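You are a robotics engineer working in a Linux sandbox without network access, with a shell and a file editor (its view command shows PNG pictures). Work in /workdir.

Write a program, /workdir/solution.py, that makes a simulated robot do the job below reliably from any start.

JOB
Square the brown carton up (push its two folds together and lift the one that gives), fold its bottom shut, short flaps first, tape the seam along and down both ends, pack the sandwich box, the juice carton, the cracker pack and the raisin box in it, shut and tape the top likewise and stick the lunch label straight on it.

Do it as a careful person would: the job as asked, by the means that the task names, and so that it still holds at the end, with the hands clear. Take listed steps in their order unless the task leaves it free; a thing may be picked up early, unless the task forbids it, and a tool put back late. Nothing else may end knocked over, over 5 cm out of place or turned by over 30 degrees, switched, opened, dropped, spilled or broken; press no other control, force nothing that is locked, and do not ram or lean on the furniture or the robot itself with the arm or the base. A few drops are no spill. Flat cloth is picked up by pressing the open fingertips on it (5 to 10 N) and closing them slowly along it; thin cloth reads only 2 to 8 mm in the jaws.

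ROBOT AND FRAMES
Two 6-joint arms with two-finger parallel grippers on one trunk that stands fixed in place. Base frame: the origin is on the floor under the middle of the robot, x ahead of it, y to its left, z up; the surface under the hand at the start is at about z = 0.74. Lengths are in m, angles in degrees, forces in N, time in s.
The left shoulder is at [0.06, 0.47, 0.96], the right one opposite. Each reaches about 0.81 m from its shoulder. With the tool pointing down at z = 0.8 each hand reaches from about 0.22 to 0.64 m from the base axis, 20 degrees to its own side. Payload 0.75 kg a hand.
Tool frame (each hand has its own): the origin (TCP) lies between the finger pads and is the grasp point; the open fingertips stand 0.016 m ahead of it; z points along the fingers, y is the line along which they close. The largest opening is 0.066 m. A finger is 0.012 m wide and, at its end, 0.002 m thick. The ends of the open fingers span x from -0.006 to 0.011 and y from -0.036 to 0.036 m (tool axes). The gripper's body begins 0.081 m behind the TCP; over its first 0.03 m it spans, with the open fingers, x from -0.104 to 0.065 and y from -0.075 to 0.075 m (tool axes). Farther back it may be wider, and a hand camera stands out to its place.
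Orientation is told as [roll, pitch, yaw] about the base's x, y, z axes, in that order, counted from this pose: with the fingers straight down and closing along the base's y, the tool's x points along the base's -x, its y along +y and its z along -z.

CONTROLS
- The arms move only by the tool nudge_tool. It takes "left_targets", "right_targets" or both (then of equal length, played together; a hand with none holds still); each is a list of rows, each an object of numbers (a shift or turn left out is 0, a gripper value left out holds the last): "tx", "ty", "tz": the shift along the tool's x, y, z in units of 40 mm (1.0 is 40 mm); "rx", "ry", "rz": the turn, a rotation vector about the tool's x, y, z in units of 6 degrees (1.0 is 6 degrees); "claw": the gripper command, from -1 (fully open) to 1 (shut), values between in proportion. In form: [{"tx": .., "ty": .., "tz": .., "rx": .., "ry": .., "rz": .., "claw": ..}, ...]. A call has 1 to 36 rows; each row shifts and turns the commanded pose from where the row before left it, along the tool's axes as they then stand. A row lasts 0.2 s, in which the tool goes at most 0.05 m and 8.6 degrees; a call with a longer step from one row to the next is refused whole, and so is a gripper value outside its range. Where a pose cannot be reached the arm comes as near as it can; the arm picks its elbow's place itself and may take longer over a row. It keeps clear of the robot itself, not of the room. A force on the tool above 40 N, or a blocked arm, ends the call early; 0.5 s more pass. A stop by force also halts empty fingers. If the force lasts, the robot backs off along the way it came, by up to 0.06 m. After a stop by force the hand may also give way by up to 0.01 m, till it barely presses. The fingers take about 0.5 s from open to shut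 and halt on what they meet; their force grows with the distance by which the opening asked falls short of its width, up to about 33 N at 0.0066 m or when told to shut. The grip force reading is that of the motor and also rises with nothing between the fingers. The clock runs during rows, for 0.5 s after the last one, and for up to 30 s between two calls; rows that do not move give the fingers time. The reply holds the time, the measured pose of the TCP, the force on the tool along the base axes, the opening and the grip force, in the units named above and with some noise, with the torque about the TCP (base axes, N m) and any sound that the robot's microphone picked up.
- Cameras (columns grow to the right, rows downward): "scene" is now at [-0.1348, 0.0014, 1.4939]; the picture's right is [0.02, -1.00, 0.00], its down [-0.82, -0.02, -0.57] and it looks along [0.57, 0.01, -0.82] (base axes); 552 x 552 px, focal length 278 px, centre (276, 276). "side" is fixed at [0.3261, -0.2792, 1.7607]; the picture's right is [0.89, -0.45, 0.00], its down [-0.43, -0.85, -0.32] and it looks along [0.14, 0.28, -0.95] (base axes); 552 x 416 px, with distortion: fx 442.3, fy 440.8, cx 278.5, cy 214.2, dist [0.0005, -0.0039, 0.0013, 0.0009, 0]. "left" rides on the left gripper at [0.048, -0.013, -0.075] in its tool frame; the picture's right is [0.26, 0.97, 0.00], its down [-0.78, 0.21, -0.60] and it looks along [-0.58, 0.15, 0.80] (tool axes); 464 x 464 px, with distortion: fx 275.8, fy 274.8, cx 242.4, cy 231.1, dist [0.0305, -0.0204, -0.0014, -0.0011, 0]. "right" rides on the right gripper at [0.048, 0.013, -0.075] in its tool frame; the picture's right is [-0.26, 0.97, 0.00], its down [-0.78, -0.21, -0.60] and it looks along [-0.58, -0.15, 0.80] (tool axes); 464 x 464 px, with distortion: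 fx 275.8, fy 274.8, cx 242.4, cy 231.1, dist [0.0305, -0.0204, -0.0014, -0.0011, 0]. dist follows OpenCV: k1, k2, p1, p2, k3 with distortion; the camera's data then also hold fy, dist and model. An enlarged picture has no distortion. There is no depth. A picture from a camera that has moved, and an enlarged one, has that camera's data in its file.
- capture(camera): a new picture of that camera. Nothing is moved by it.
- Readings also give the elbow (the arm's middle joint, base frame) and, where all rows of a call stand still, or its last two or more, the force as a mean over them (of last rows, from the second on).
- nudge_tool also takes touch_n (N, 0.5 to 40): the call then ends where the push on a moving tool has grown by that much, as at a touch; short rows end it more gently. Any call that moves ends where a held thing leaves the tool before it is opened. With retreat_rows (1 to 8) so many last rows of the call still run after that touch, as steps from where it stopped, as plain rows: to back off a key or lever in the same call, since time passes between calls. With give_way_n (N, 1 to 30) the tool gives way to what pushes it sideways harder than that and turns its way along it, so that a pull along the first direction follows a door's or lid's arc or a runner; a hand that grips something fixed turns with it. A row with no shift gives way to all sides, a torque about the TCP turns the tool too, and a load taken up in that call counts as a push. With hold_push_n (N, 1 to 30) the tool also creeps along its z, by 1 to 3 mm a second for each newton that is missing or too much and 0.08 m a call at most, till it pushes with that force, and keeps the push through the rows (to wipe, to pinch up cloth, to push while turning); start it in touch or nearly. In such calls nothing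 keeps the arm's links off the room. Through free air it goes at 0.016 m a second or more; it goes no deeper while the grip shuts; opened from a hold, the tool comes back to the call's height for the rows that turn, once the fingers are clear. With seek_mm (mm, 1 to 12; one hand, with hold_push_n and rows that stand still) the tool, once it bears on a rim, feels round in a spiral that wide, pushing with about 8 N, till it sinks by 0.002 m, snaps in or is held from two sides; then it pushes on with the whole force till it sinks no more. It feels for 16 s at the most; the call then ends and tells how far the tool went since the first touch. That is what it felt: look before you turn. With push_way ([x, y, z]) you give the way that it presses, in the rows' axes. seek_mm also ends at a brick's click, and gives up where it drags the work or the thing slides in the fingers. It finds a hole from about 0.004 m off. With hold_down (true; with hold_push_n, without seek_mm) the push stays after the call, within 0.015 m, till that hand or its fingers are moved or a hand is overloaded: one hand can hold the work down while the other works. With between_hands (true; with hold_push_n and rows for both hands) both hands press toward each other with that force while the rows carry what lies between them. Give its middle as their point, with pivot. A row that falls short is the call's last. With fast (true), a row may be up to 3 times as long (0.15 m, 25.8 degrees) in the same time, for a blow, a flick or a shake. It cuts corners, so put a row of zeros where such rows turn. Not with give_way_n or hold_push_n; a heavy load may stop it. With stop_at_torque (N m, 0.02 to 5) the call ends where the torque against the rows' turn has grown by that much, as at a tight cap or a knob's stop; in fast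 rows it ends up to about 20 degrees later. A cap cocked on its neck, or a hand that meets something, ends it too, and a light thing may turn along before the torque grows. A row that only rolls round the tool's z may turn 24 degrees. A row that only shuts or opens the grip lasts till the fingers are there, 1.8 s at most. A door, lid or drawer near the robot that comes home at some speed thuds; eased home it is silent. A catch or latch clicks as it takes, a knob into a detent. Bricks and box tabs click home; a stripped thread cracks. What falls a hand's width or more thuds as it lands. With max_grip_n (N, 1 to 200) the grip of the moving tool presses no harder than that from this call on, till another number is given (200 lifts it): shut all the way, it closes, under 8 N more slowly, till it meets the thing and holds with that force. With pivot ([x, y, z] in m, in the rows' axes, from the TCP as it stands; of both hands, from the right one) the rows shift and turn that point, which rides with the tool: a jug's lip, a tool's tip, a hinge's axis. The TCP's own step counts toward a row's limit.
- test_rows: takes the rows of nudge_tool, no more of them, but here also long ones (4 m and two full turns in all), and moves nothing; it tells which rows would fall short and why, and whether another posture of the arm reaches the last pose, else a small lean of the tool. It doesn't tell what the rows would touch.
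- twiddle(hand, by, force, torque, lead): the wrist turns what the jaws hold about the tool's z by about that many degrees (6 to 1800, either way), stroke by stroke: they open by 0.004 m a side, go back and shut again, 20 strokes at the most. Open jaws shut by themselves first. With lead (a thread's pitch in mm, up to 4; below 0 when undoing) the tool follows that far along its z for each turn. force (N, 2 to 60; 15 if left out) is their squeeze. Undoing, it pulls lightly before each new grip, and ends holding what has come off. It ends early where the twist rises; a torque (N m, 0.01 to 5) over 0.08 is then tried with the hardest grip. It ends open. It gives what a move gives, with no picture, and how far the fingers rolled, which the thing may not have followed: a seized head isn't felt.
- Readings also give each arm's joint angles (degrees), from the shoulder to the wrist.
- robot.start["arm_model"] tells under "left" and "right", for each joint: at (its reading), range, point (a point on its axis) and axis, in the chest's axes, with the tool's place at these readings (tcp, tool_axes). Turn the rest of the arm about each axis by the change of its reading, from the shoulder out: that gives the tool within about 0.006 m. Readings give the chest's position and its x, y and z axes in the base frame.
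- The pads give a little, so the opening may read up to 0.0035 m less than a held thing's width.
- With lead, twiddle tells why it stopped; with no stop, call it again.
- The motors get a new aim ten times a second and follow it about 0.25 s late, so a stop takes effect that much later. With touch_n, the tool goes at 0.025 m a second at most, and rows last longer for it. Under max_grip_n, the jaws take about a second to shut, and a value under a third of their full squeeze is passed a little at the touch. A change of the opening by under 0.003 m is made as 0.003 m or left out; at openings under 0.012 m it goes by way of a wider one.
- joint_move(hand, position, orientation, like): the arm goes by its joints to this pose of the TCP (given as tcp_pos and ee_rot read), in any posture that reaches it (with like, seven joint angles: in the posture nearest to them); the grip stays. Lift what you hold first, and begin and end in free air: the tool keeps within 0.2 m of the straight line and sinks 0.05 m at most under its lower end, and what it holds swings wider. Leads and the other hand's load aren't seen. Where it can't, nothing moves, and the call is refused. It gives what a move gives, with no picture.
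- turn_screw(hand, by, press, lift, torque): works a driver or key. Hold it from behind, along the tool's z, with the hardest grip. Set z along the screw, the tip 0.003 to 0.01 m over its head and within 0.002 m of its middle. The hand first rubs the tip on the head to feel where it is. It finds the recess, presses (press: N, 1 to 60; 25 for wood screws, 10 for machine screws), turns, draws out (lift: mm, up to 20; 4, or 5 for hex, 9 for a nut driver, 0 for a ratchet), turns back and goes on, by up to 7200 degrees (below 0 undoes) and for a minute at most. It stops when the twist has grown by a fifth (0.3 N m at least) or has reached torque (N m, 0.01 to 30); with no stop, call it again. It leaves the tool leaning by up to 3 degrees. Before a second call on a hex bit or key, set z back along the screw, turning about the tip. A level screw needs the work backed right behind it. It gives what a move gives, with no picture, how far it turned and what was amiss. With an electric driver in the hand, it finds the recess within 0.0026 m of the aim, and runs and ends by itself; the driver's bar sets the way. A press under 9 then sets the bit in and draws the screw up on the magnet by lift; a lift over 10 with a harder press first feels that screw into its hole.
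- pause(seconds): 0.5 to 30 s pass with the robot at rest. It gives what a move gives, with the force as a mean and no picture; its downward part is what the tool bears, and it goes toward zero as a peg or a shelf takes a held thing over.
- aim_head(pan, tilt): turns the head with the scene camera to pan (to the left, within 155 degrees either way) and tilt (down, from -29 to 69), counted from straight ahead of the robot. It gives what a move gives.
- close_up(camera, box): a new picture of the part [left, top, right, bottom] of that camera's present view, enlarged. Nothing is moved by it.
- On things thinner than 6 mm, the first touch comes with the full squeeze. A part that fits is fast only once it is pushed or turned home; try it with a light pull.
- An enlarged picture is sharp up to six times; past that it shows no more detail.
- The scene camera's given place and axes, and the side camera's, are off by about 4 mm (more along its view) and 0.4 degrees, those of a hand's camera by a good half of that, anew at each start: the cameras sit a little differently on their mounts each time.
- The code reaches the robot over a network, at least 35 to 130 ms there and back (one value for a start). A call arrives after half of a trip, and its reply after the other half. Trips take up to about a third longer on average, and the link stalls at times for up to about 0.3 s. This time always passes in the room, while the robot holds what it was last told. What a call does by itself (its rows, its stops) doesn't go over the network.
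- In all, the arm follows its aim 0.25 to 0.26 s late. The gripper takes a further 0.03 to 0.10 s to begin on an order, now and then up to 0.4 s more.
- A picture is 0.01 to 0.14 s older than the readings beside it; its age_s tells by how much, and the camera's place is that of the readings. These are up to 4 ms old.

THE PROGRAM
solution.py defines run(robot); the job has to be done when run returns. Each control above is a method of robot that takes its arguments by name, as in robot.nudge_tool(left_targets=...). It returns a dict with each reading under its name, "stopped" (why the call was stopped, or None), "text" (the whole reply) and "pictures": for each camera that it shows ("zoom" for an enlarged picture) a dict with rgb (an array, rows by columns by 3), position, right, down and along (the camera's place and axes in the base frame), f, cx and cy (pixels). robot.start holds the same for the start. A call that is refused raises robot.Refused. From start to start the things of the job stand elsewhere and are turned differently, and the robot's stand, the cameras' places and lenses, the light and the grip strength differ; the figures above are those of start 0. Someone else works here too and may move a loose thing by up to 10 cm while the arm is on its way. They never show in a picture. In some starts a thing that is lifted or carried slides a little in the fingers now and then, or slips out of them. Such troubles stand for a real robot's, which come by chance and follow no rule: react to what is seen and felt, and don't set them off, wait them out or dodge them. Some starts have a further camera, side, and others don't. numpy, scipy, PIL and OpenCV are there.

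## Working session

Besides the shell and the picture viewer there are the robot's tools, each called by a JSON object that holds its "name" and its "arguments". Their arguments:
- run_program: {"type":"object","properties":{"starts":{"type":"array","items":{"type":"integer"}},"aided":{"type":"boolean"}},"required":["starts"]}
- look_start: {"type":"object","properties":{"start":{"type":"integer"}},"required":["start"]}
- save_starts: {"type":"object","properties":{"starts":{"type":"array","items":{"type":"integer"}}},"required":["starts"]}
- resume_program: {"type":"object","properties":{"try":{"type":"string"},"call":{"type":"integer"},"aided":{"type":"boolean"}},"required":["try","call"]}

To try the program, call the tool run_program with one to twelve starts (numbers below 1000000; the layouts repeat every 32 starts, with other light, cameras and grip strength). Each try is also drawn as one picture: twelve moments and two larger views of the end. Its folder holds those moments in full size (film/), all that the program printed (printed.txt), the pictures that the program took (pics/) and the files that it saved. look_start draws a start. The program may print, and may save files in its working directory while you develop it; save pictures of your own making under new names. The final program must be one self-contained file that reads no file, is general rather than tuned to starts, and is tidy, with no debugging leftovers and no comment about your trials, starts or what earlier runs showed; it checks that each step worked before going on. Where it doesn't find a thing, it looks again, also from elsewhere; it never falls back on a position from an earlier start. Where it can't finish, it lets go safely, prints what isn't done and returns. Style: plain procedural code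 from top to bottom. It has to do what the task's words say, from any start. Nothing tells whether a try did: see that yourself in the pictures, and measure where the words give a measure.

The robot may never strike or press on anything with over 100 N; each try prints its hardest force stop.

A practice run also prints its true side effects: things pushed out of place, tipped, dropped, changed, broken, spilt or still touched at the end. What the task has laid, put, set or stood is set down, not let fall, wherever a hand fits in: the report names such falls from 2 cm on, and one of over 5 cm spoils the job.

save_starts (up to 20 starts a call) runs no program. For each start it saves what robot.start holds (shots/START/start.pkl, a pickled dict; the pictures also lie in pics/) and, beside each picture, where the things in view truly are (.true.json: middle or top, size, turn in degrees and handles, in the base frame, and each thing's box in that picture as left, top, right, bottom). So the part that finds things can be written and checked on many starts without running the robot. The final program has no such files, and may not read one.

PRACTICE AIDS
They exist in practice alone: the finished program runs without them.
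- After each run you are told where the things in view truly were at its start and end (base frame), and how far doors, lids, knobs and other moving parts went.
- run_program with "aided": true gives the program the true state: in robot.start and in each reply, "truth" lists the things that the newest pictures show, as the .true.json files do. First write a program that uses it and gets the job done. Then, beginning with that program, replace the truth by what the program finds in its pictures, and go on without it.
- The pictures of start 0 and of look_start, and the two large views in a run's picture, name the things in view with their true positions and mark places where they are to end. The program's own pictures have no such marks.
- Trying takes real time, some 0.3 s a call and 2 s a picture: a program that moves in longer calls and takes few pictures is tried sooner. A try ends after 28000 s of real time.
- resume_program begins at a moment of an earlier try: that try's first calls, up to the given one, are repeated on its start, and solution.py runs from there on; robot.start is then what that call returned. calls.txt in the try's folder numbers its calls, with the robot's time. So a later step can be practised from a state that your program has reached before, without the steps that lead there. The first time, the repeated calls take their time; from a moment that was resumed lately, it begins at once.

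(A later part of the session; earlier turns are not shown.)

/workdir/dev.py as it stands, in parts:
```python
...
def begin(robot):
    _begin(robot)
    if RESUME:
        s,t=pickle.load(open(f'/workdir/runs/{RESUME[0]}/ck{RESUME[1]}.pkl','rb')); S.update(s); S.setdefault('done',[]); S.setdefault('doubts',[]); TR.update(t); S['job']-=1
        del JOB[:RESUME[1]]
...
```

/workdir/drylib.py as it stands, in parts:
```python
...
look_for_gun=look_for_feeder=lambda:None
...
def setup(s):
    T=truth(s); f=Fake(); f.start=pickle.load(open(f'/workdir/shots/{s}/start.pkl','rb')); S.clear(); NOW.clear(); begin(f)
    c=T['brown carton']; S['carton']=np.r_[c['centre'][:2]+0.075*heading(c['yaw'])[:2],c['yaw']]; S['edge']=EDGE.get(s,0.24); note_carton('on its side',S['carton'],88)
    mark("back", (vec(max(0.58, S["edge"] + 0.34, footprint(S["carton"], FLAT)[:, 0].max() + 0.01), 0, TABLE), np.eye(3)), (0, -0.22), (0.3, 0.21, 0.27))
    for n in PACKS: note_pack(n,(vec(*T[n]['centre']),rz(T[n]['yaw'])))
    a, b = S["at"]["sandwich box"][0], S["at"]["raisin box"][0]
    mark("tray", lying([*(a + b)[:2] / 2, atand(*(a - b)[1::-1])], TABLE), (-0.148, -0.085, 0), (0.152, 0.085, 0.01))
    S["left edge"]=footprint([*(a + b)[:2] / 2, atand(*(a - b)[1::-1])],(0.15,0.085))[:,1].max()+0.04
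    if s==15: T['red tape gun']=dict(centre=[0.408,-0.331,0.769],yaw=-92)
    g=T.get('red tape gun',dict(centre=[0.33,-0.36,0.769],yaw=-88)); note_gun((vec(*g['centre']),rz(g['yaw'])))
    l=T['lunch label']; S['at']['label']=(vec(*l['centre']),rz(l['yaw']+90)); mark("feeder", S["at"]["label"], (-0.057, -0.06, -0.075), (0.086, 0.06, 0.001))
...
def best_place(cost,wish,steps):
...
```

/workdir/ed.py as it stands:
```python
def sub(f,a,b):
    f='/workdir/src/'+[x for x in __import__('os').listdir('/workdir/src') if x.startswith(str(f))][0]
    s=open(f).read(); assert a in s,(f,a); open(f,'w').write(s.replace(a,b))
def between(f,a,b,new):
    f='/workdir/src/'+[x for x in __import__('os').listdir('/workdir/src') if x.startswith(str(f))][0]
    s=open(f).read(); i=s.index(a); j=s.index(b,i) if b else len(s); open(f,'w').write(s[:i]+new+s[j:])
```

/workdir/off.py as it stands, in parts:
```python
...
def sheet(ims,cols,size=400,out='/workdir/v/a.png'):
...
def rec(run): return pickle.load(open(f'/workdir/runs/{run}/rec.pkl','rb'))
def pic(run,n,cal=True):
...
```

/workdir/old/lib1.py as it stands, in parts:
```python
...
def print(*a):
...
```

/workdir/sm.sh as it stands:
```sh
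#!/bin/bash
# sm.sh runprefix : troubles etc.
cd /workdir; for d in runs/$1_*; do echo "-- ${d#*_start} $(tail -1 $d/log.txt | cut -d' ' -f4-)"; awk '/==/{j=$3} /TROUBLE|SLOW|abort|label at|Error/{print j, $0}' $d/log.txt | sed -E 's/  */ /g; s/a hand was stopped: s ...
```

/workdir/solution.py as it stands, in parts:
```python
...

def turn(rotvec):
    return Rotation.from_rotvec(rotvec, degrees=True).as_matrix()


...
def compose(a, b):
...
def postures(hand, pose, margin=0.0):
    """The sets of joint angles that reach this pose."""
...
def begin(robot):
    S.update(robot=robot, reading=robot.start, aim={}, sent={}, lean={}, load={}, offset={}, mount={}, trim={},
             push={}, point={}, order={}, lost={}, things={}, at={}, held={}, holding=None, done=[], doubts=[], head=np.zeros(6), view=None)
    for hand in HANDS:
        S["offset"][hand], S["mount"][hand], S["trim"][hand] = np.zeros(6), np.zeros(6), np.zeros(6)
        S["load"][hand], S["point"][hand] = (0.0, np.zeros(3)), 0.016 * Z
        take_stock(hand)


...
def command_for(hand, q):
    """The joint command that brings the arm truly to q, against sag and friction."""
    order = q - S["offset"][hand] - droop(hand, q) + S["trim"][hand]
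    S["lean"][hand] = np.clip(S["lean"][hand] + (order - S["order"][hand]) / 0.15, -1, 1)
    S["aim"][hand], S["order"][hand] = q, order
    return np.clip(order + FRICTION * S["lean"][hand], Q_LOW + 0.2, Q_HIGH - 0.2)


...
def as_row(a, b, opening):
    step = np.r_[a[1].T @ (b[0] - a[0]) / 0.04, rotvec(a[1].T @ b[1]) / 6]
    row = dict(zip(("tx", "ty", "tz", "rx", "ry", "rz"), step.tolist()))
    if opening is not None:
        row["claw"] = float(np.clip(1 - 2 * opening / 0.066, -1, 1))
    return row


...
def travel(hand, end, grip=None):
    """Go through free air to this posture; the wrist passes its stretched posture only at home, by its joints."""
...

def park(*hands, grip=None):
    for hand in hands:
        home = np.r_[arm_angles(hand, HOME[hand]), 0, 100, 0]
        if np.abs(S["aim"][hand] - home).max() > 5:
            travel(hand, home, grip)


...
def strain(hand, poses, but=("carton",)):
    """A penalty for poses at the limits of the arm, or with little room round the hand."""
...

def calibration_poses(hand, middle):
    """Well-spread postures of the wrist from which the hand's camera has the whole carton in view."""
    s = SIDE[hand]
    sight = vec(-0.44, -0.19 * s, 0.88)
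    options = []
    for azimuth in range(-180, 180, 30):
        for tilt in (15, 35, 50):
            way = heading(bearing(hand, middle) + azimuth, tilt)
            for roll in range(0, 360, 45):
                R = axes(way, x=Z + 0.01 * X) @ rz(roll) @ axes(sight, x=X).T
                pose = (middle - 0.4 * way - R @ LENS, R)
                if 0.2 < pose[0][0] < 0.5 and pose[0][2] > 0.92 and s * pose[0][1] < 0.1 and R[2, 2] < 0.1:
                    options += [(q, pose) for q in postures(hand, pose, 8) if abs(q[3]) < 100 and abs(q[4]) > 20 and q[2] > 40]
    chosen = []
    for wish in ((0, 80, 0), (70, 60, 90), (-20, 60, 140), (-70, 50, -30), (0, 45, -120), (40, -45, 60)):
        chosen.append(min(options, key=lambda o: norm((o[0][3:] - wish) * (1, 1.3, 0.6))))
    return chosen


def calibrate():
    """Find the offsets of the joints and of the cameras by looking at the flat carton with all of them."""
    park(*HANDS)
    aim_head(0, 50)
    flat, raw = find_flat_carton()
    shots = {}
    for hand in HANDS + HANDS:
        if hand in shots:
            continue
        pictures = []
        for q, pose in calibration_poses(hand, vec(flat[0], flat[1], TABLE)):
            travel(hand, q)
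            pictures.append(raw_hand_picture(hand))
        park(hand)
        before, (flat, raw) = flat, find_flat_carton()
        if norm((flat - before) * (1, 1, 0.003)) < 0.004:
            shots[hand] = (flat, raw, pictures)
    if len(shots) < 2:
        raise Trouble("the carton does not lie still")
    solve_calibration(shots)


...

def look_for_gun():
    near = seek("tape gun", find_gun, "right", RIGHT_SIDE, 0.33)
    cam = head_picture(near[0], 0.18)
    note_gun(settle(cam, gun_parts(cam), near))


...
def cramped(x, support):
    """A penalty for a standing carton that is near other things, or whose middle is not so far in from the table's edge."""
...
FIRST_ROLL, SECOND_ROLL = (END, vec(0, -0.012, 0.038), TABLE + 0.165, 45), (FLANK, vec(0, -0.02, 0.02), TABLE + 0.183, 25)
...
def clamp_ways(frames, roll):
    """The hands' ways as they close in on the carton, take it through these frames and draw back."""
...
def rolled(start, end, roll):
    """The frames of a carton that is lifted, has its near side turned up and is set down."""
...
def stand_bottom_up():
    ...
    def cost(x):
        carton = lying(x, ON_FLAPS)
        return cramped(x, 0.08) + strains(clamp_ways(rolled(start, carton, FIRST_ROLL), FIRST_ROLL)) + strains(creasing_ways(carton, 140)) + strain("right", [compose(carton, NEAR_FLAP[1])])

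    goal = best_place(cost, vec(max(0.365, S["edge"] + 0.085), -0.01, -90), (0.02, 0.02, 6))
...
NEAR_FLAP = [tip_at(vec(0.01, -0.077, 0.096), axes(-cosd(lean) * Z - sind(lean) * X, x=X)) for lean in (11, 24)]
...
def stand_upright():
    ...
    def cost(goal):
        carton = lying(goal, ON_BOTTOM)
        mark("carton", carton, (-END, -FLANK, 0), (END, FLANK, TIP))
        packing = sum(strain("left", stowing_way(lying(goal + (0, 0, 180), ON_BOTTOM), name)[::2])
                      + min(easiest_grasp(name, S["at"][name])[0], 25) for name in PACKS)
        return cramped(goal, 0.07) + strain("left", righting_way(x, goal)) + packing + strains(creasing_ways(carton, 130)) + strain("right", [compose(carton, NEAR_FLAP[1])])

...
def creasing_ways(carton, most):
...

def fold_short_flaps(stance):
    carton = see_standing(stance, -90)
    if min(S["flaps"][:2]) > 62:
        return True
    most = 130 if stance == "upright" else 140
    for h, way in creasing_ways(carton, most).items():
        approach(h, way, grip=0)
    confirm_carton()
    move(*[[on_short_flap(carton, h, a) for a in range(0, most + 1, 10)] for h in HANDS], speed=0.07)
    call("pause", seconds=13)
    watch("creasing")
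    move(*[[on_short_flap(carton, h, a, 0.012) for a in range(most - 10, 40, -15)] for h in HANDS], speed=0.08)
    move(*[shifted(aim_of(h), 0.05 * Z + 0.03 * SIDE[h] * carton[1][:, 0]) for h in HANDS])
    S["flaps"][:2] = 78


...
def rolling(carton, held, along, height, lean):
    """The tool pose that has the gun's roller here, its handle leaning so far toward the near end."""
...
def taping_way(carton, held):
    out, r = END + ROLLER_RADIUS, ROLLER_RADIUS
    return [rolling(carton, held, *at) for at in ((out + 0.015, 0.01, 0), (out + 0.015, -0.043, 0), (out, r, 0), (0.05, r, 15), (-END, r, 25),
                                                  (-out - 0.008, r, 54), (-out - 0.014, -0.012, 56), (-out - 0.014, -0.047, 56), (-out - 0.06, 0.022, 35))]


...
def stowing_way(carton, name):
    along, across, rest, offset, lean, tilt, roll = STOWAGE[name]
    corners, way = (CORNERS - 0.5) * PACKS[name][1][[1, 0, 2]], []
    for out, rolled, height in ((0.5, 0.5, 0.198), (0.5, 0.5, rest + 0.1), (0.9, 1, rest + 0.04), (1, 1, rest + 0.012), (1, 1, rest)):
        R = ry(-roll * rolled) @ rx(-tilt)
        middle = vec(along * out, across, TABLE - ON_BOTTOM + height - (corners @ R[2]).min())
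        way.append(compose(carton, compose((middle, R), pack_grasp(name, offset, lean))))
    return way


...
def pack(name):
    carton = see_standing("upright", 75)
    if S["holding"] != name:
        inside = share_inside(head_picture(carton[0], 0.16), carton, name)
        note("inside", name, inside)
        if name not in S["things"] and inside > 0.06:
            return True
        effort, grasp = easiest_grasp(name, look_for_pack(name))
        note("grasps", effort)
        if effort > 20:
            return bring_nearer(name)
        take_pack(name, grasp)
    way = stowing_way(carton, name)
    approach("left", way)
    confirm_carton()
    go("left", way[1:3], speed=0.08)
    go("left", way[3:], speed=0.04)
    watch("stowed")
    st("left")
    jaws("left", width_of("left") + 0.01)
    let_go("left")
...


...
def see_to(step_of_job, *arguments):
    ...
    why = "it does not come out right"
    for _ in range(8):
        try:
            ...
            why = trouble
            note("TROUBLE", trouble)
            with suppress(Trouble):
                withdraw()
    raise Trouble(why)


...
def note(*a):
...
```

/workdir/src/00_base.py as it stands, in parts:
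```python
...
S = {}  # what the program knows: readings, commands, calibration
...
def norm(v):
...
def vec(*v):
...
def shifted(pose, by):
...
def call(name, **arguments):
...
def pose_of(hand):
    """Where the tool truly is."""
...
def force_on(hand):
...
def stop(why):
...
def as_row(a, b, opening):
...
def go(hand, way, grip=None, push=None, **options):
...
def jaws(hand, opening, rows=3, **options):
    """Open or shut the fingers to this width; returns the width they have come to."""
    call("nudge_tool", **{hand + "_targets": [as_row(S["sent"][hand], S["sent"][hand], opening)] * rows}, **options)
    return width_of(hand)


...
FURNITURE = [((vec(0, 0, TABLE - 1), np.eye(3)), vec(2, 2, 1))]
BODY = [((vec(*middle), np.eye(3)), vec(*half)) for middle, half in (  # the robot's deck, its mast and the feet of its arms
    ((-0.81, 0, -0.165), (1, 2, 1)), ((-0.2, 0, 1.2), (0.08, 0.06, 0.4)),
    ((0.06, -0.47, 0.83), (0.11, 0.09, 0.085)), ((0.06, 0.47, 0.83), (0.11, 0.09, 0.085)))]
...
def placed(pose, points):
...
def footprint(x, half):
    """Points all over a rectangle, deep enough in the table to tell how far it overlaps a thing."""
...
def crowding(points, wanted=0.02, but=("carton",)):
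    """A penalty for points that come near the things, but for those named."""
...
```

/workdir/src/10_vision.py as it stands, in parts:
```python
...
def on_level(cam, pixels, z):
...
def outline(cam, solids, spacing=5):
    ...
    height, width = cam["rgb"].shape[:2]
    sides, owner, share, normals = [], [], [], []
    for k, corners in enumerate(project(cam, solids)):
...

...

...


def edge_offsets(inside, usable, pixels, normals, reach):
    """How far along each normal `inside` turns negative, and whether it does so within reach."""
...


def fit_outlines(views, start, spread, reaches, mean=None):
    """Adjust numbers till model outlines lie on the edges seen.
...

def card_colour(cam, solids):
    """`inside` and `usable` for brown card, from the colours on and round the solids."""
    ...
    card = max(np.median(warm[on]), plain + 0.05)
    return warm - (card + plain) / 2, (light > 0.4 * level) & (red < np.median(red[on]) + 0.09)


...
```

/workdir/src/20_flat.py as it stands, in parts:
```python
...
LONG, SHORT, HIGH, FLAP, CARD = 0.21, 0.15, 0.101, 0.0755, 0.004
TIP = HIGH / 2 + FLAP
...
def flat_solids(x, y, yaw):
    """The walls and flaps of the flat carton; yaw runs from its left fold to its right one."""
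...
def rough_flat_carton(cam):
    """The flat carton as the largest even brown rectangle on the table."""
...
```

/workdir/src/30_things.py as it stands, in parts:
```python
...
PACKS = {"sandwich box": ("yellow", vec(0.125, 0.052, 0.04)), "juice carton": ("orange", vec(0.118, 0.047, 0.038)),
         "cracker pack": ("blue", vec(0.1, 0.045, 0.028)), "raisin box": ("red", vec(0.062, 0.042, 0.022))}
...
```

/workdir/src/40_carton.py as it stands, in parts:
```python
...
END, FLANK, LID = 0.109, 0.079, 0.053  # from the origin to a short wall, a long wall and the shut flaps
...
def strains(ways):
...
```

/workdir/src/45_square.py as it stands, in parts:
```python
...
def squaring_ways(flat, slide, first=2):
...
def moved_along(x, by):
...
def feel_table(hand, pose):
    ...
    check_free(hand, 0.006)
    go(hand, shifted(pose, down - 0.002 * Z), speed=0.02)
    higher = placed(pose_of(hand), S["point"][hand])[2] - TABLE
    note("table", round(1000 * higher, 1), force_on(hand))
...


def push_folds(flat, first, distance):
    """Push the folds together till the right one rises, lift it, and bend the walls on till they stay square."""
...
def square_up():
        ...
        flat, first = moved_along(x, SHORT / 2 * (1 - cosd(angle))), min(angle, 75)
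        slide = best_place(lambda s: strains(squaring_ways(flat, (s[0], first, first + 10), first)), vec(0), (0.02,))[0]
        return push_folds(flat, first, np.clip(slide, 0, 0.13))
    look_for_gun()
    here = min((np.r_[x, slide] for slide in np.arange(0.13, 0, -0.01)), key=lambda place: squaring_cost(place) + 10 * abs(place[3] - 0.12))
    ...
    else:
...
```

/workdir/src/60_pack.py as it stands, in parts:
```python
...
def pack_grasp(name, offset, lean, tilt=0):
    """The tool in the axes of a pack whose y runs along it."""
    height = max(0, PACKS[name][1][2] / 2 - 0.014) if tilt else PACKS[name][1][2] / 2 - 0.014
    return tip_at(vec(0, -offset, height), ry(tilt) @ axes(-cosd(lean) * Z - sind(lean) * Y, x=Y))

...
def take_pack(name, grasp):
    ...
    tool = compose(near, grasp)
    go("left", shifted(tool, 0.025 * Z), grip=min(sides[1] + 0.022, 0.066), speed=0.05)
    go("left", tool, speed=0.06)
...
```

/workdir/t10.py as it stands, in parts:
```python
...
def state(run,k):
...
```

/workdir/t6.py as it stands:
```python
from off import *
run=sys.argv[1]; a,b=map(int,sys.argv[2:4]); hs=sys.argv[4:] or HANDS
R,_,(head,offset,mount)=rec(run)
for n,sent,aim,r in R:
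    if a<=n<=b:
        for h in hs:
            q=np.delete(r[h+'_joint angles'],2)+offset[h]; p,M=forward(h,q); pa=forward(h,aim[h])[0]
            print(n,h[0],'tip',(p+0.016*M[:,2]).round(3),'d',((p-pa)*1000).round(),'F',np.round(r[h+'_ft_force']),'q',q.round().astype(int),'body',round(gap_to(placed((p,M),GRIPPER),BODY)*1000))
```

View /workdir/v/a.png

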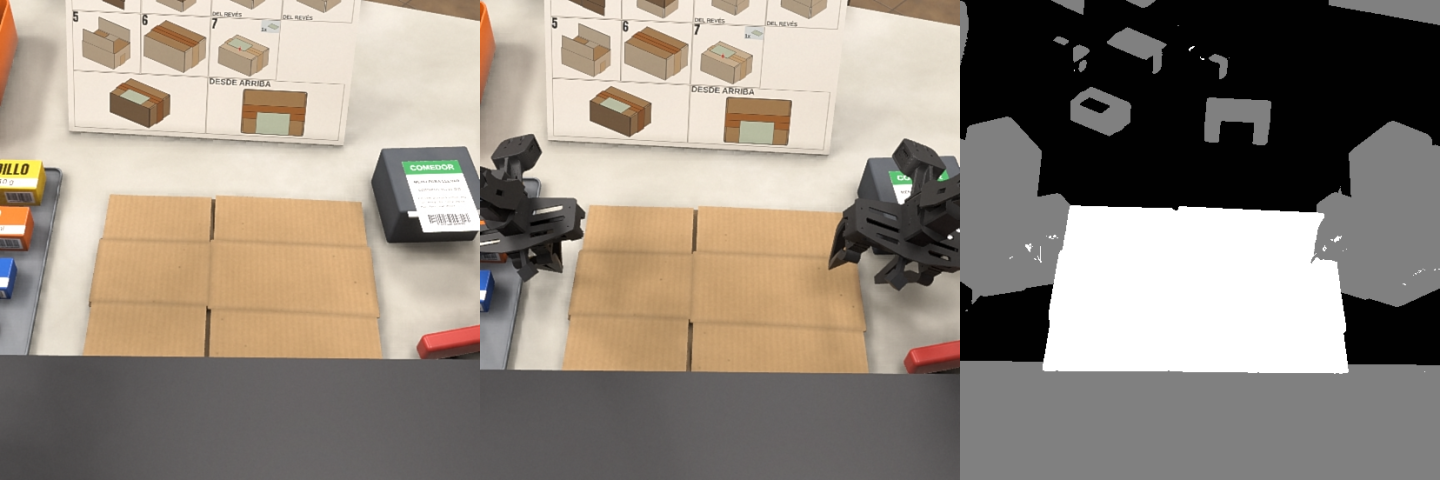

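```bash
cd /workdir && grep -h "\] table" runs/0[67][6-9]_*/log.txt | awk '{print $3}' | sort -n | tr '\n' ' ' | sed 's/00 / /g'; echo; python3 t6.py 079_start36 330 335 left;  python3 t6.py 079_start36 345 350 left; python3 -c "
from t10 import *
r='079_start36'; state(r,12); 
cam=pic(r,331); print(cam['T']['raisin box'], S['at']['raisin box'][0])
R=rec(r)[0]
for n in (333,348):
    q=[v for v in R if v[0]==n][0]; S['reading']=q[3]; p=pose_of('left'); print(p[1].round(2), placed(p,np.array([(0,.032,.016),(0,-.032,.016)])))
sheet([cam['rgb'],pic(r,346)['rgb']],2,450)
"
```

```text
-0.5 -0.5 -0.5 -0.4 -0.0 0.2 0.3 0.6 0.6 0.7 0.9 1.1 1.1 1.2 1.2 1.3 1.4 1.4 1.6 1.6 1.6 1.7 1.8 1.8 1.8 1.9 1.9 2.0 2.1 2.1 2.1 2.1 2.1 2.2 2.3 2.6 2.6 2.6 2.6 2.7 2.7 2.7 2.7 2.7 2.7 3.0 3.0 3.1 3.2 4.0 
330 l tip [0.295 0.356 0.781] d [-2.  0. -1.] F [ 2. -0.  4.] q [   7    8  146   51   31 -124] body 32
332 l tip [0.294 0.357 0.776] d [-1.  1. -1.] F [2. 1. 3.] q [   7    9  146   52   30 -126] body 29
333 l tip [0.292 0.358 0.753] d [-3.  1.  1.] F [-3.  4. 17.] q [   6   15  147   60   27 -136] body 23
334 l tip [0.286 0.356 0.753] d [-10.  -0.   1.] F [-0.  0.  5.] q [   6   15  147   61   28 -137] body 18
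335 l tip [0.285 0.356 0.753] d [-10.  -0.   1.] F [-1. -0.  1.] q [   6   15  147   61   28 -137] body 18
345 l tip [0.277 0.389 0.785] d [-7.  1.  3.] F [ 1. -1.  4.] q [ 37  12 137 -24  49 146] body 29
347 l tip [0.279 0.387 0.78 ] d [-5. -1.  3.] F [-4.  3.  3.] q [ 37  14 136 -24  48 147] body 25
348 l tip [0.278 0.388 0.755] d [-6. -0.  3.] F [-2.  0.  4.] q [ 37  19 136 -26  44 150] body 15
349 l tip [0.279 0.388 0.755] d [-5. -0.  3.] F [ 2. -2.  5.] q [ 37  19 136 -26  44 150] body 16
350 l tip [0.279 0.388 0.786] d [-5. -0.  4.] F [ 1. -2. -6.] q [ 37  13 136 -23  50 146] body 31
{'name': 'raisin box', 'centre': [0.292, 0.373, 0.755], 'size': [0.062, 0.042, 0.022], 'yaw': -86.0, 'tilt': 0, 'foot_top_z': [0.744, 0.766]} [0.2955 0.3725 0.755 ]
[[-0.07  1.    0.02]
 [ 0.91  0.07 -0.41]
 [-0.41 -0.01 -0.91]] [[0.324  0.36   0.7525]
 [0.2602 0.3554 0.7531]]
[[ 0.02 -1.   -0.03]
 [-0.92 -0.03  0.4 ]
 [-0.4   0.02 -0.92]] [[0.2461 0.3871 0.7558]
 [0.3101 0.3888 0.7546]]
```

View /workdir/v/a.png

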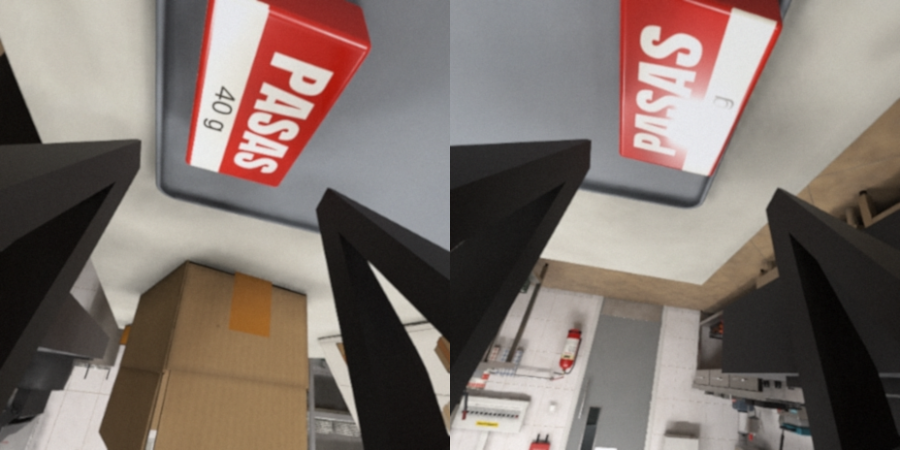

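```bash
cd /workdir && cat > _e.py <<'E'
from ed import *
sub(45,'''    go(hand, shifted(pose, down - 0.002 * Z), speed=0.02)
''','''    free = force_on(hand)[2]
    for height in (0.002, 0, -0.002):
        go(hand, shifted(pose, down + height * Z), speed=0.02)
        if force_on(hand)[2] > free + 12:
            break
''')
sub(0,'''    call("nudge_tool", **{hand + "_targets": [as_row(S["sent"][hand], S["sent"][hand], opening)] * rows}, **options)
''','''    reply = call("nudge_tool", **{hand + "_targets": [as_row(S["sent"][hand], S["sent"][hand], opening)] * rows}, **options)
    if reply["stopped"]:
        raise stop(reply["stopped"])
''')
sub(60,'''    height = max(0, PACKS[name][1][2] / 2 - 0.014) if tilt else PACKS[name][1][2] / 2 - 0.014
''','''    height = max(0, PACKS[name][1][2] / 2 - 0.014)
''')
sub(60,"min(sides[1] + 0.022, 0.066)","min(sides[1] + 0.018, 0.066)")
sub(10,'''    return warm - (card + plain) / 2, (light > 0.4 * level) & (red < np.median(red[on]) + 0.09)
''','''    return warm - (card + plain) / 2, (light > 0.4 * level) & (red < np.median(red[on]) + 0.09) & past_deck(cam)
''')
sub(10,'''def card_colour(cam''','''def past_deck(cam):
    """The pixels in which the robot's own deck does not hide the table."""
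    return on_level(cam, np.dstack(np.indices(cam["rgb"].shape[:2])[::-1]), DECK[2])[..., 0] > DECK[0] + 0.004


def card_colour(cam''')
sub(0,'''BODY = [''','''DECK = vec(0.19, 0, 0.835)  # the front edge of the robot's deck
BODY = [''')
sub(0,"((-0.81, 0, -0.165), (1, 2, 1))","(DECK - (1, 0, 1), (1, 2, 1))")
E
python3 _e.py; cat > t14.py <<'E'
from t10 import *
import re
for d in sorted(glob.glob('runs/07[89]_start*')):
    run=d.split('/')[1]; L=open(d+'/log.txt').read().split('\n'); state(run,1); out=[]
    for l in L:
        m=re.match(r'\[(\d+)\] seen on its side \[.*\] \[ *\S+ +8[89].* m\[ *(\S+) +(\S+) ',l)
        if m and len(out)<3:
            n=int(m.group(1))+1; T=vec(*map(float,m.groups()[1:])); cam=pic(run,n); g=rough_flat_carton(cam); r=[]
            for mask in (0,1):
                keep=past_deck
                if not mask: past_deck=lambda c:True
                x,ag,_=fit_outlines([(lambda x:(cam,flat_solids(*x)),*card_colour(cam,flat_solids(*g)),range(3))],g,(0.03,0.03,10),(30,20,10,5,3)); past_deck=keep
                r.append(f'{(x[0]-T[0])*1000:.0f},{(x[1]-T[1])*1000:.0f}({ag[0]:.2f})')
            out.append(f'{T[0]} g{(g[0]-T[0])*1000:.0f} '+' '.join(r))
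    print(run[9:],' | '.join(out))
E
python3 t14.py
```

```text
10 0.52 g4 3,2(0.84) 3,2(0.84) | 0.437 g4 3,2(0.81) 3,2(0.81)
14 0.358 g4 4,-1(0.94) 4,-1(0.94) | 0.315 g16 3,-1(1.00) 3,-1(1.00)
2 0.326 g9 1,1(0.99) 1,1(0.99)
5 0.299 g-3 -6,-1(0.97) -6,-1(0.97) | 0.381 g-6 -7,-1(0.89) -7,-1(0.89)
8 0.447 g2 1,1(0.92) 1,1(0.92)
9 0.412 g-5 -5,-3(0.90) -5,-3(0.90) | 0.342 g-4 -6,-3(1.00) -6,-3(1.00)
32 0.434 g-2 -3,1(0.88) -3,1(0.88) | 0.34 g-2 -4,0(0.99) -4,0(0.99) | 0.325 g2 -4,0(0.99) -4,0(0.99)
34 0.301 g12 -0,1(0.99) -0,1(0.99) | 0.329 g6 -1,1(1.00) -1,1(1.00) | 0.329 g6 -1,1(1.00) -1,1(1.00)
36 0.457 g1 0,1(0.80) 0,1(0.80) | 0.416 g2 2,1(0.89) 2,1(0.89)
39 0.423 g-3 -4,-5(0.95) -4,-5(0.95) | 0.36 g-1 -4,-5(0.99) -4,-5(0.99)
45 0.448 g3 1,-3(0.85) 1,-3(0.85) | 0.396 g5 2,-3(0.86) 2,-3(0.86)
46 0.358 g8 8,-1(0.92) 8,-1(0.92)
```

```bash
cd /workdir && cat > t15.py <<'E'
from off import *
import re
for d in sorted(glob.glob(sys.argv[1])):
    run=d.split('/')[1]
    try: P=rec(run)[1]
    except Exception: continue
    jobs=[(int(a),int(b)) for a,b in re.findall(r'\[(\d+)\] == (\d+) ',open(d+'/log.txt').read())]
    last={}; out=[]
    for n in sorted(P):
        t=P[n][1]; job=max([b for a,b in jobs if a<n] or [0])
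        for x in (t['things'] if isinstance(t,dict) else t or []):
            nm=x['name']
            if nm.startswith('brown') or (nm in PACKS and job>=9) or (nm=='lunch label' and job==17): continue
            c=vec(*x['centre'])
            if nm=='red tape gun' and x['centre'][2]>0.772: continue
            if nm in last and norm(c-last[nm][0])>(0.012 if 'gun' in nm else 0.005): out.append(f"{nm.split()[-1]} {norm(c-last[nm][0])*1000:.0f}mm@{last[nm][1]}-{n}(j{job})")
            last[nm]=c,n
    print(run[1:3],run[9:],' '.join(out))
E
python3 t15.py 'runs/0[67][6789]_start*' | awk 'NF>2'
```

```text
67 12 gun 17mm@58-68(j1) gun 54mm@351-361(j14)
67 5 gun 95mm@169-195(j6)
68 11 gun 18mm@176-189(j6) gun 17mm@194-202(j6)
68 2 gun 28mm@182-190(j6)
68 5 gun 33mm@175-183(j6)
78 2 label 38mm@119-135(j1) gun 54mm@115-135(j1) feeder 34mm@115-135(j1) gun 25mm@213-221(j6)
78 5 gun 34mm@175-183(j6)
79 39 gun 12mm@405-413(j16)
79 46 gun 24mm@175-183(j6)
```

```bash
cd /workdir && cat > _e.py <<'E'
from ed import *
sub(45,'''        slide = best_place(lambda s: strains(squaring_ways(flat, (s[0], first, first + 10), first)), vec(0), (0.02,))[0]
        return push_folds(flat, first, np.clip(slide, 0, 0.13))
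''','''        return push_folds(flat, first, min(np.arange(0, 0.13, 0.01), key=lambda slide: slide + strains(squaring_ways(flat, (slide, first, first + 10), first))
                                           + 4 * crowding(footprint(moved_along(flat, slide - SHORT / 2), (END, TIP)))))
''')
E
python3 _e.py; for d in runs/07[89]_start*; do echo -n "${d:14}: "; grep -h "down roller" $d/log.txt | sed -E "s/  */ /g; s/\[ /[/" | awk '{printf "%s%s ",$5,$6}'; grep -h "\] tape \[[ 0-9]\{1,9\}\]" $d/log.txt | sed -E 's/.*\[ ?([0-9]+) +([0-9]+) +([0-9]+)\]/\3/' | tr '\n' ' '; grep -h "\] tape \[[ 0-9]\{10,\}\]" $d/log.txt | sed -E 's/.*\[(.*)\]/\1/' | tr -s ' ' '\n' | grep . | sort -n | head -1; done; grep -h "\] inside" runs/07[89]_start*/log.txt | awk '$5>0.02{printf "%s%s ",substr($3,1,1),$5}'; echo; grep -h "\] held" runs/07[89]_start*/log.txt | awk '{printf "%s ",$(NF-1)}'; grep -h "\] bear" runs/07[89]_start*/log.txt | awk '{printf "%.0f ",$3}'
```

```text
10: -2.-8.] -7.-50.] 0.-9.] -2.-54.] 52 25 44 21 3
14: 2: -5.-30.] -7.-61.] 35 17 11
5: -4.-28.] -2.-57.] 8.-8.] 4.-57.] 20 15 8 7 8
8: -0.-29.] 0.-59.] 7.-30.] 7.-57.] 58 23 10 13 7
9: -1.-31.] 3.-60.] 4.-40.] 4.-67.] 54 19 28 8 6
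32: -3.-30.] -2.-57.] 1.-32.] 1.-57.] 55 26 28 12 6
34: 36: -0.-29.] 8.-57.] 1.-26.] 1.-54.] 16 21 15 14 6
39: -8.-35.] -10.-68.] -6.-36.] -6.-64.] 29 15 8 10 4
45: 1.-29.] 8.-59.] 3.-33.] 2.-63.] 53 25 24 7 7
46: 4.-33.] 10.-61.] 10.-35.] 17.-65.] 35 15 10 7 4
s0.414 j0.059 j0.512 c0.219 r0.588 s0.292 s0.326 j0.508 c0.248 r0.591 s0.309 j0.599 c0.211 r0.470 s0.315 j0.043 j0.577 c0.233 r0.573 s0.301 j0.639 c0.208 r0.434 s0.283 j0.597 c0.211 r0.433 s0.385 j0.256 j0.860 c0.274 r0.675 s0.328 j0.140 j0.756 c0.260 r0.626 s0.381 j0.710 c0.275 r0.634 
0.622 0.623 0.608 0.611 0.619 0.617 0.617 0.616 0.614 0.596 0.590 0.622 0.615 0.629 0.628 0.621 0.604 0.628 0.620 -1 1 -5 1 -4 -0 -7 1 -5 1 -7 0 -7 0 -5 -0 -8 -0 -7 2 -7 1 -7 0 -2 -0 -6 -0 -2 -0 -6 -0 -6 -1 -8 0 -11 -0 
```

```bash
cd /workdir && cat > _e.py <<'E'
from ed import *
sub(60,'''        if name not in S["things"] and inside > 0.06:
            return True
''','''        if inside > S["without"].setdefault(name, inside) + 0.1 and name not in S["things"]:
            return True
''')
sub(0,"done=[], doubts=[],","done=[], doubts=[], without={},")
sub(80,'''            note("TROUBLE", trouble)
''','''            note("TROUBLE", trouble)
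            print(f"Starting the step anew, since {trouble}.")
''')
E
python3 _e.py; cat > fin.py <<'E'
import glob,re,ast
src=''.join(open(f).read() for f in sorted(glob.glob('/workdir/src/[0-8]*.py')))
out=''.join(l for l in src.splitlines(True) if not re.match(r'\s*(note|watch|wg|st|seen)\(',l))
open('/workdir/solution.py','w').write(out)
tree=ast.parse(out); names=[n.id for n in ast.walk(tree) if isinstance(n,ast.Name) and isinstance(n.ctx,ast.Load)]
import builtins
top={n.name for n in tree.body if isinstance(n,(ast.FunctionDef,ast.ClassDef))}|{t.id for n in tree.body if isinstance(n,ast.Assign) for t in ast.walk(n) if isinstance(t,ast.Name) and isinstance(t.ctx,ast.Store)}
print('unused top:',[t for t in top if t not in names])
for f in tree.body:
    if isinstance(f,ast.FunctionDef):
        st={n.id for n in ast.walk(f) if isinstance(n,ast.Name) and isinstance(n.ctx,ast.Store)}|{a.arg for n in ast.walk(f) if isinstance(n,ast.arguments) for a in n.args+[x for x in (n.vararg,n.kwarg) if x]}|{n.name for n in ast.walk(f) if isinstance(n,(ast.FunctionDef,ast.ExceptHandler)) and n is not f}
        ld={n.id for n in ast.walk(f) if isinstance(n,ast.Name) and isinstance(n.ctx,ast.Load)}
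        if st-ld-{'_',None}: print('unused in',f.name,st-ld-{'_',None})
        u=ld-st-top-set(dir(builtins))-{'np','cv2','suppress','Rotation','map_coordinates'}
        if u: print('undefined in',f.name,u)
        if st&top: print('shadows in',f.name,st&top)
print(len(out.splitlines()),'lines; long:',[i+1 for i,l in enumerate(out.splitlines()) if len(l)>150])
E
python3 fin.py
```

```text
unused top: ['run']
shadows in sind {'a'}
shadows in cosd {'a'}
shadows in wrap {'a'}
shadows in rx {'s', 'a'}
shadows in ry {'s', 'a'}
shadows in rz {'s', 'a'}
shadows in turn {'rotvec'}
shadows in blend {'b', 'a'}
shadows in compose {'b', 'a'}
shadows in inverse {'a'}
shadows in links {'s'}
shadows in postures {'s'}
shadows in ease {'b'}
shadows in call {'name'}
shadows in row_count {'b', 'a'}
shadows in move {'h', 'k'}
shadows in play {'h', 'b', 'k', 'a'}
shadows in as_row {'step', 'b', 'a'}
shadows in lattice {'b', 'a'}
shadows in footprint {'half'}
shadows in mark {'name'}
shadows in take_up {'name'}
shadows in gap_to {'half'}
shadows in arm_boxes {'half', 'middle'}
shadows in leg {'b', 'a'}
shadows in travel {'s'}
undefined in park {'grip'}
shadows in crowding {'name'}
shadows in carried {'k'}
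shadows in raw_head_picture {'half'}
shadows in slab {'b', 'a'}
shadows in outline {'share', 's', 'k', 'i', 'j', 'a'}
shadows in edge_offsets {'s'}
shadows in fit_outlines {'i', 'b'}
shadows in plan_view {'half'}
shadows in blobs {'k'}
shadows in bounding_box {'b', 'a'}
shadows in colour {'name'}
shadows in seek {'name'}
shadows in flat_solids {'half'}
shadows in rough_flat_carton {'b', 'a', 'middle'}
shadows in calibration_poses {'s', 'middle'}
unused in calibrate {'pose'}
shadows in solve_calibration {'k'}
shadows in drum {'a'}
shadows in pack_weights {'name'}
shadows in find_pack {'name'}
shadows in note_pack {'name'}
shadows in look_for_packs {'b', 'a', 'name'}
shadows in carton_plates {'s', 'k', 'middle'}
shadows in edge_points {'b', 'a'}
shadows in in_sight {'half'}
shadows in carton_clues {'h', 's', 'half'}
shadows in see_carton {'b', 'a'}
shadows in best_place {'k'}
shadows in drag_flat {'h'}
shadows in leaning {'lean'}
shadows in at_right_fold {'lean'}
shadows in squaring_ways {'a'}
shadows in squaring_cost {'h'}
shadows in push_folds {'h', 'lean', 'a'}
shadows in clamping {'s'}
shadows in clamp_ways {'h'}
shadows in carry_carton {'h', 'b', 'a'}
shadows in stand_upright {'name'}
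shadows in on_short_flap {'lean', 's'}
shadows in creasing_ways {'h', 'a'}
shadows in fold_short_flaps {'h', 'a'}
shadows in on_long_flap {'lean', 's'}
shadows in taping_cost {'h', 'a'}
shadows in shift_carton {'half'}
shadows in fold_long_flaps {'h', 'a'}
shadows in gun_grasp {'lean'}
shadows in gun_arc {'a'}
shadows in grip_gun {'lean'}
shadows in draw_gun_out {'lean'}
shadows in gun_in_hand {'a'}
shadows in rolling {'lean'}
shadows in draw_tape {'lean'}
shadows in pack_grasp {'lean', 'name'}
shadows in stowing_way {'lean', 'name', 'rolled', 'middle'}
shadows in easiest_grasp {'name'}
shadows in look_for_pack {'name'}
shadows in take_pack {'name'}
shadows in bring_nearer {'lean', 's', 'name'}
shadows in share_inside {'name'}
shadows in pack {'name'}
shadows in take_label {'a'}
shadows in run {'name', 'k'}
2156 lines; long: [255, 1423, 1487, 1535, 1785]
```

```bash
cd /workdir && grep -n "park(.*grip\|rest=\|spin=" solution.py | cut -c1-120; cat > _e.py <<'E'
from ed import *
sub(0,'''def turn(rotvec):
    return Rotation.from_rotvec(rotvec, degrees=True)''','''def turn(vector):
    return Rotation.from_rotvec(vector, degrees=True)''')
sub(0,"    step = np.r_[a[1].T","    units = np.r_[a[1].T"); sub(0,"step.tolist()","units.tolist()")
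sub(0,"def park(*hands, grip=None):","def park(*hands):"); sub(0,"travel(hand, home, grip)","travel(hand, home)")
between(10,"    sides, owner, share, normals = [], [], [], []","def edge_offsets",
 (lambda s:s[s.index("    sides, owner, share, normals = [], [], [], []"):s.index("def edge_offsets")].replace("share","part"))(open('/workdir/src/10_vision.py').read()))
sub(60,"for out, rolled, height in","for out, rolling_in, height in"); sub(60,"-roll * rolled","-roll * rolling_in")
sub(60,"for out, rolling_in, height in","for out, leaned, height in"); sub(60,"-roll * rolling_in","-roll * leaned")
sub(20,"for q, pose in calibration_poses(hand,","for q in calibration_postures(hand,"); sub(20,"def calibration_poses","def calibration_postures")
between(20,"                    options += [(q, pose)","def calibrate",'''                    options += [q for q in postures(hand, pose, 8) if abs(q[3]) < 100 and abs(q[4]) > 20 and q[2] > 40]
    wishes = ((0, 80, 0), (70, 60, 90), (-20, 60, 140), (-70, 50, -30), (0, 45, -120), (40, -45, 60))
    return [min(options, key=lambda q: norm((q[3:] - wish) * (1, 1.3, 0.6))) for wish in wishes]


''')
sub(0,'''    S.update(robot=robot, reading=robot.start, aim={}, sent={}, lean={}, load={}, offset={}, mount={}, trim={},
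             push={}, point={}, order={}, lost={}, things={}, at={}, held={}, holding=None, done=[], doubts=[], without={}, head=np.zeros(6), view=None)
''','''    S.clear()
    S.update(robot=robot, reading=robot.start, aim={}, sent={}, lean={}, load={}, push={}, point={}, order={}, lost={},
             offset={}, mount={}, head=np.zeros(6), things={}, at={}, held={}, holding=None, without={}, done=[], doubts=[])
''')
sub(0,'''S["offset"][hand], S["mount"][hand], S["trim"][hand] = np.zeros(6), np.zeros(6), np.zeros(6)''','''S["offset"][hand], S["mount"][hand] = np.zeros(6), np.zeros(6)''')
sub(0,''' + S["trim"][hand]''','')
between(45,'''        return push_folds(flat, first, min(''','''    look_for_gun()''','''
        def cost(slide):
            ground = footprint(moved_along(flat, slide - SHORT / 2), (END, TIP))
            return slide + 4 * crowding(ground) + strains(squaring_ways(flat, (slide, first, first + 10), first))

        return push_folds(flat, first, min(np.arange(0, 0.13, 0.01), key=cost))
''')
sub(45,'''        return cramped(x, 0.08) + strains(clamp_ways(rolled(start, carton, FIRST_ROLL), FIRST_ROLL)) + strains(creasing_ways(carton, 140)) + strain("right", [compose(carton, NEAR_FLAP[1])])
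''','''        return cramped(x, 0.08) + strains(clamp_ways(rolled(start, carton, FIRST_ROLL), FIRST_ROLL)) + creasing_cost(carton, 140)
''')
sub(45,'''packing + strains(creasing_ways(carton, 130)) + strain("right", [compose(carton, NEAR_FLAP[1])])''','''packing + creasing_cost(carton, 130)''')
sub(50,'''def fold_short_flaps''','''def creasing_cost(carton, most):
    """How hard it is to fold the short flaps here, and then to take the carton by its near flap."""
    return strains(creasing_ways(carton, most)) + strain("right", [compose(carton, NEAR_FLAP[1])])


def fold_short_flaps''')
sub(55,'''    return [rolling(carton, held, *at) for at in ((out + 0.015, 0.01, 0), (out + 0.015, -0.043, 0), (out, r, 0), (0.05, r, 15), (-END, r, 25),
                                                  (-out - 0.008, r, 54), (-out - 0.014, -0.012, 56), (-out - 0.014, -0.047, 56), (-out - 0.06, 0.022, 35))]
''','''    stops = ((out + 0.015, 0.01, 0), (out + 0.015, -0.043, 0), (out, r, 0), (0.05, r, 15), (-END, r, 25),
             (-out - 0.008, r, 54), (-out - 0.014, -0.012, 56), (-out - 0.014, -0.047, 56), (-out - 0.06, 0.022, 35))
    return [rolling(carton, held, *at) for at in stops]
''')
E
python3 _e.py; grep -n "trim" src/*.py drylib.py dev.py | head -3; sed -i 's/^        if st&top.*$//' fin.py; python3 fin.py; sed -i "s/S.setdefault('done',\[\]);/S.setdefault('without',{}); S.setdefault('done',[]);/" dev.py; python3 dry.py 2 2>&1 | tail -3
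```

```text
307:def move(left=None, right=None, speed=0.12, spin=32, rest=0, grip=None, push=None, least=1, **options):
506:def park(*hands, grip=None):
1395:    for angles, squeeze, press, options in (((2,), firm, 0, dict(least=8, rest=3)), ((6, 14), firm, 0, dict(speed=0
1542:    go("left", way[2:], speed=0.08, spin=25)
1623:        go("right", way, spin=25)
unused top: ['run']
2165 lines; long: []
14 [  0.345  -0.075 -32.5  ] 1.32
17 <left gap -0.000 ends 0.112 -0.000>
clock 776 cpu 18
```

```bash
cd /workdir && python3 fin.py && python3 -m py_compile solution.py && grep -c "note(" solution.py; cp solution.py old/final_1.py
```

```text
unused top: ['run']
2165 lines; long: []
0
```

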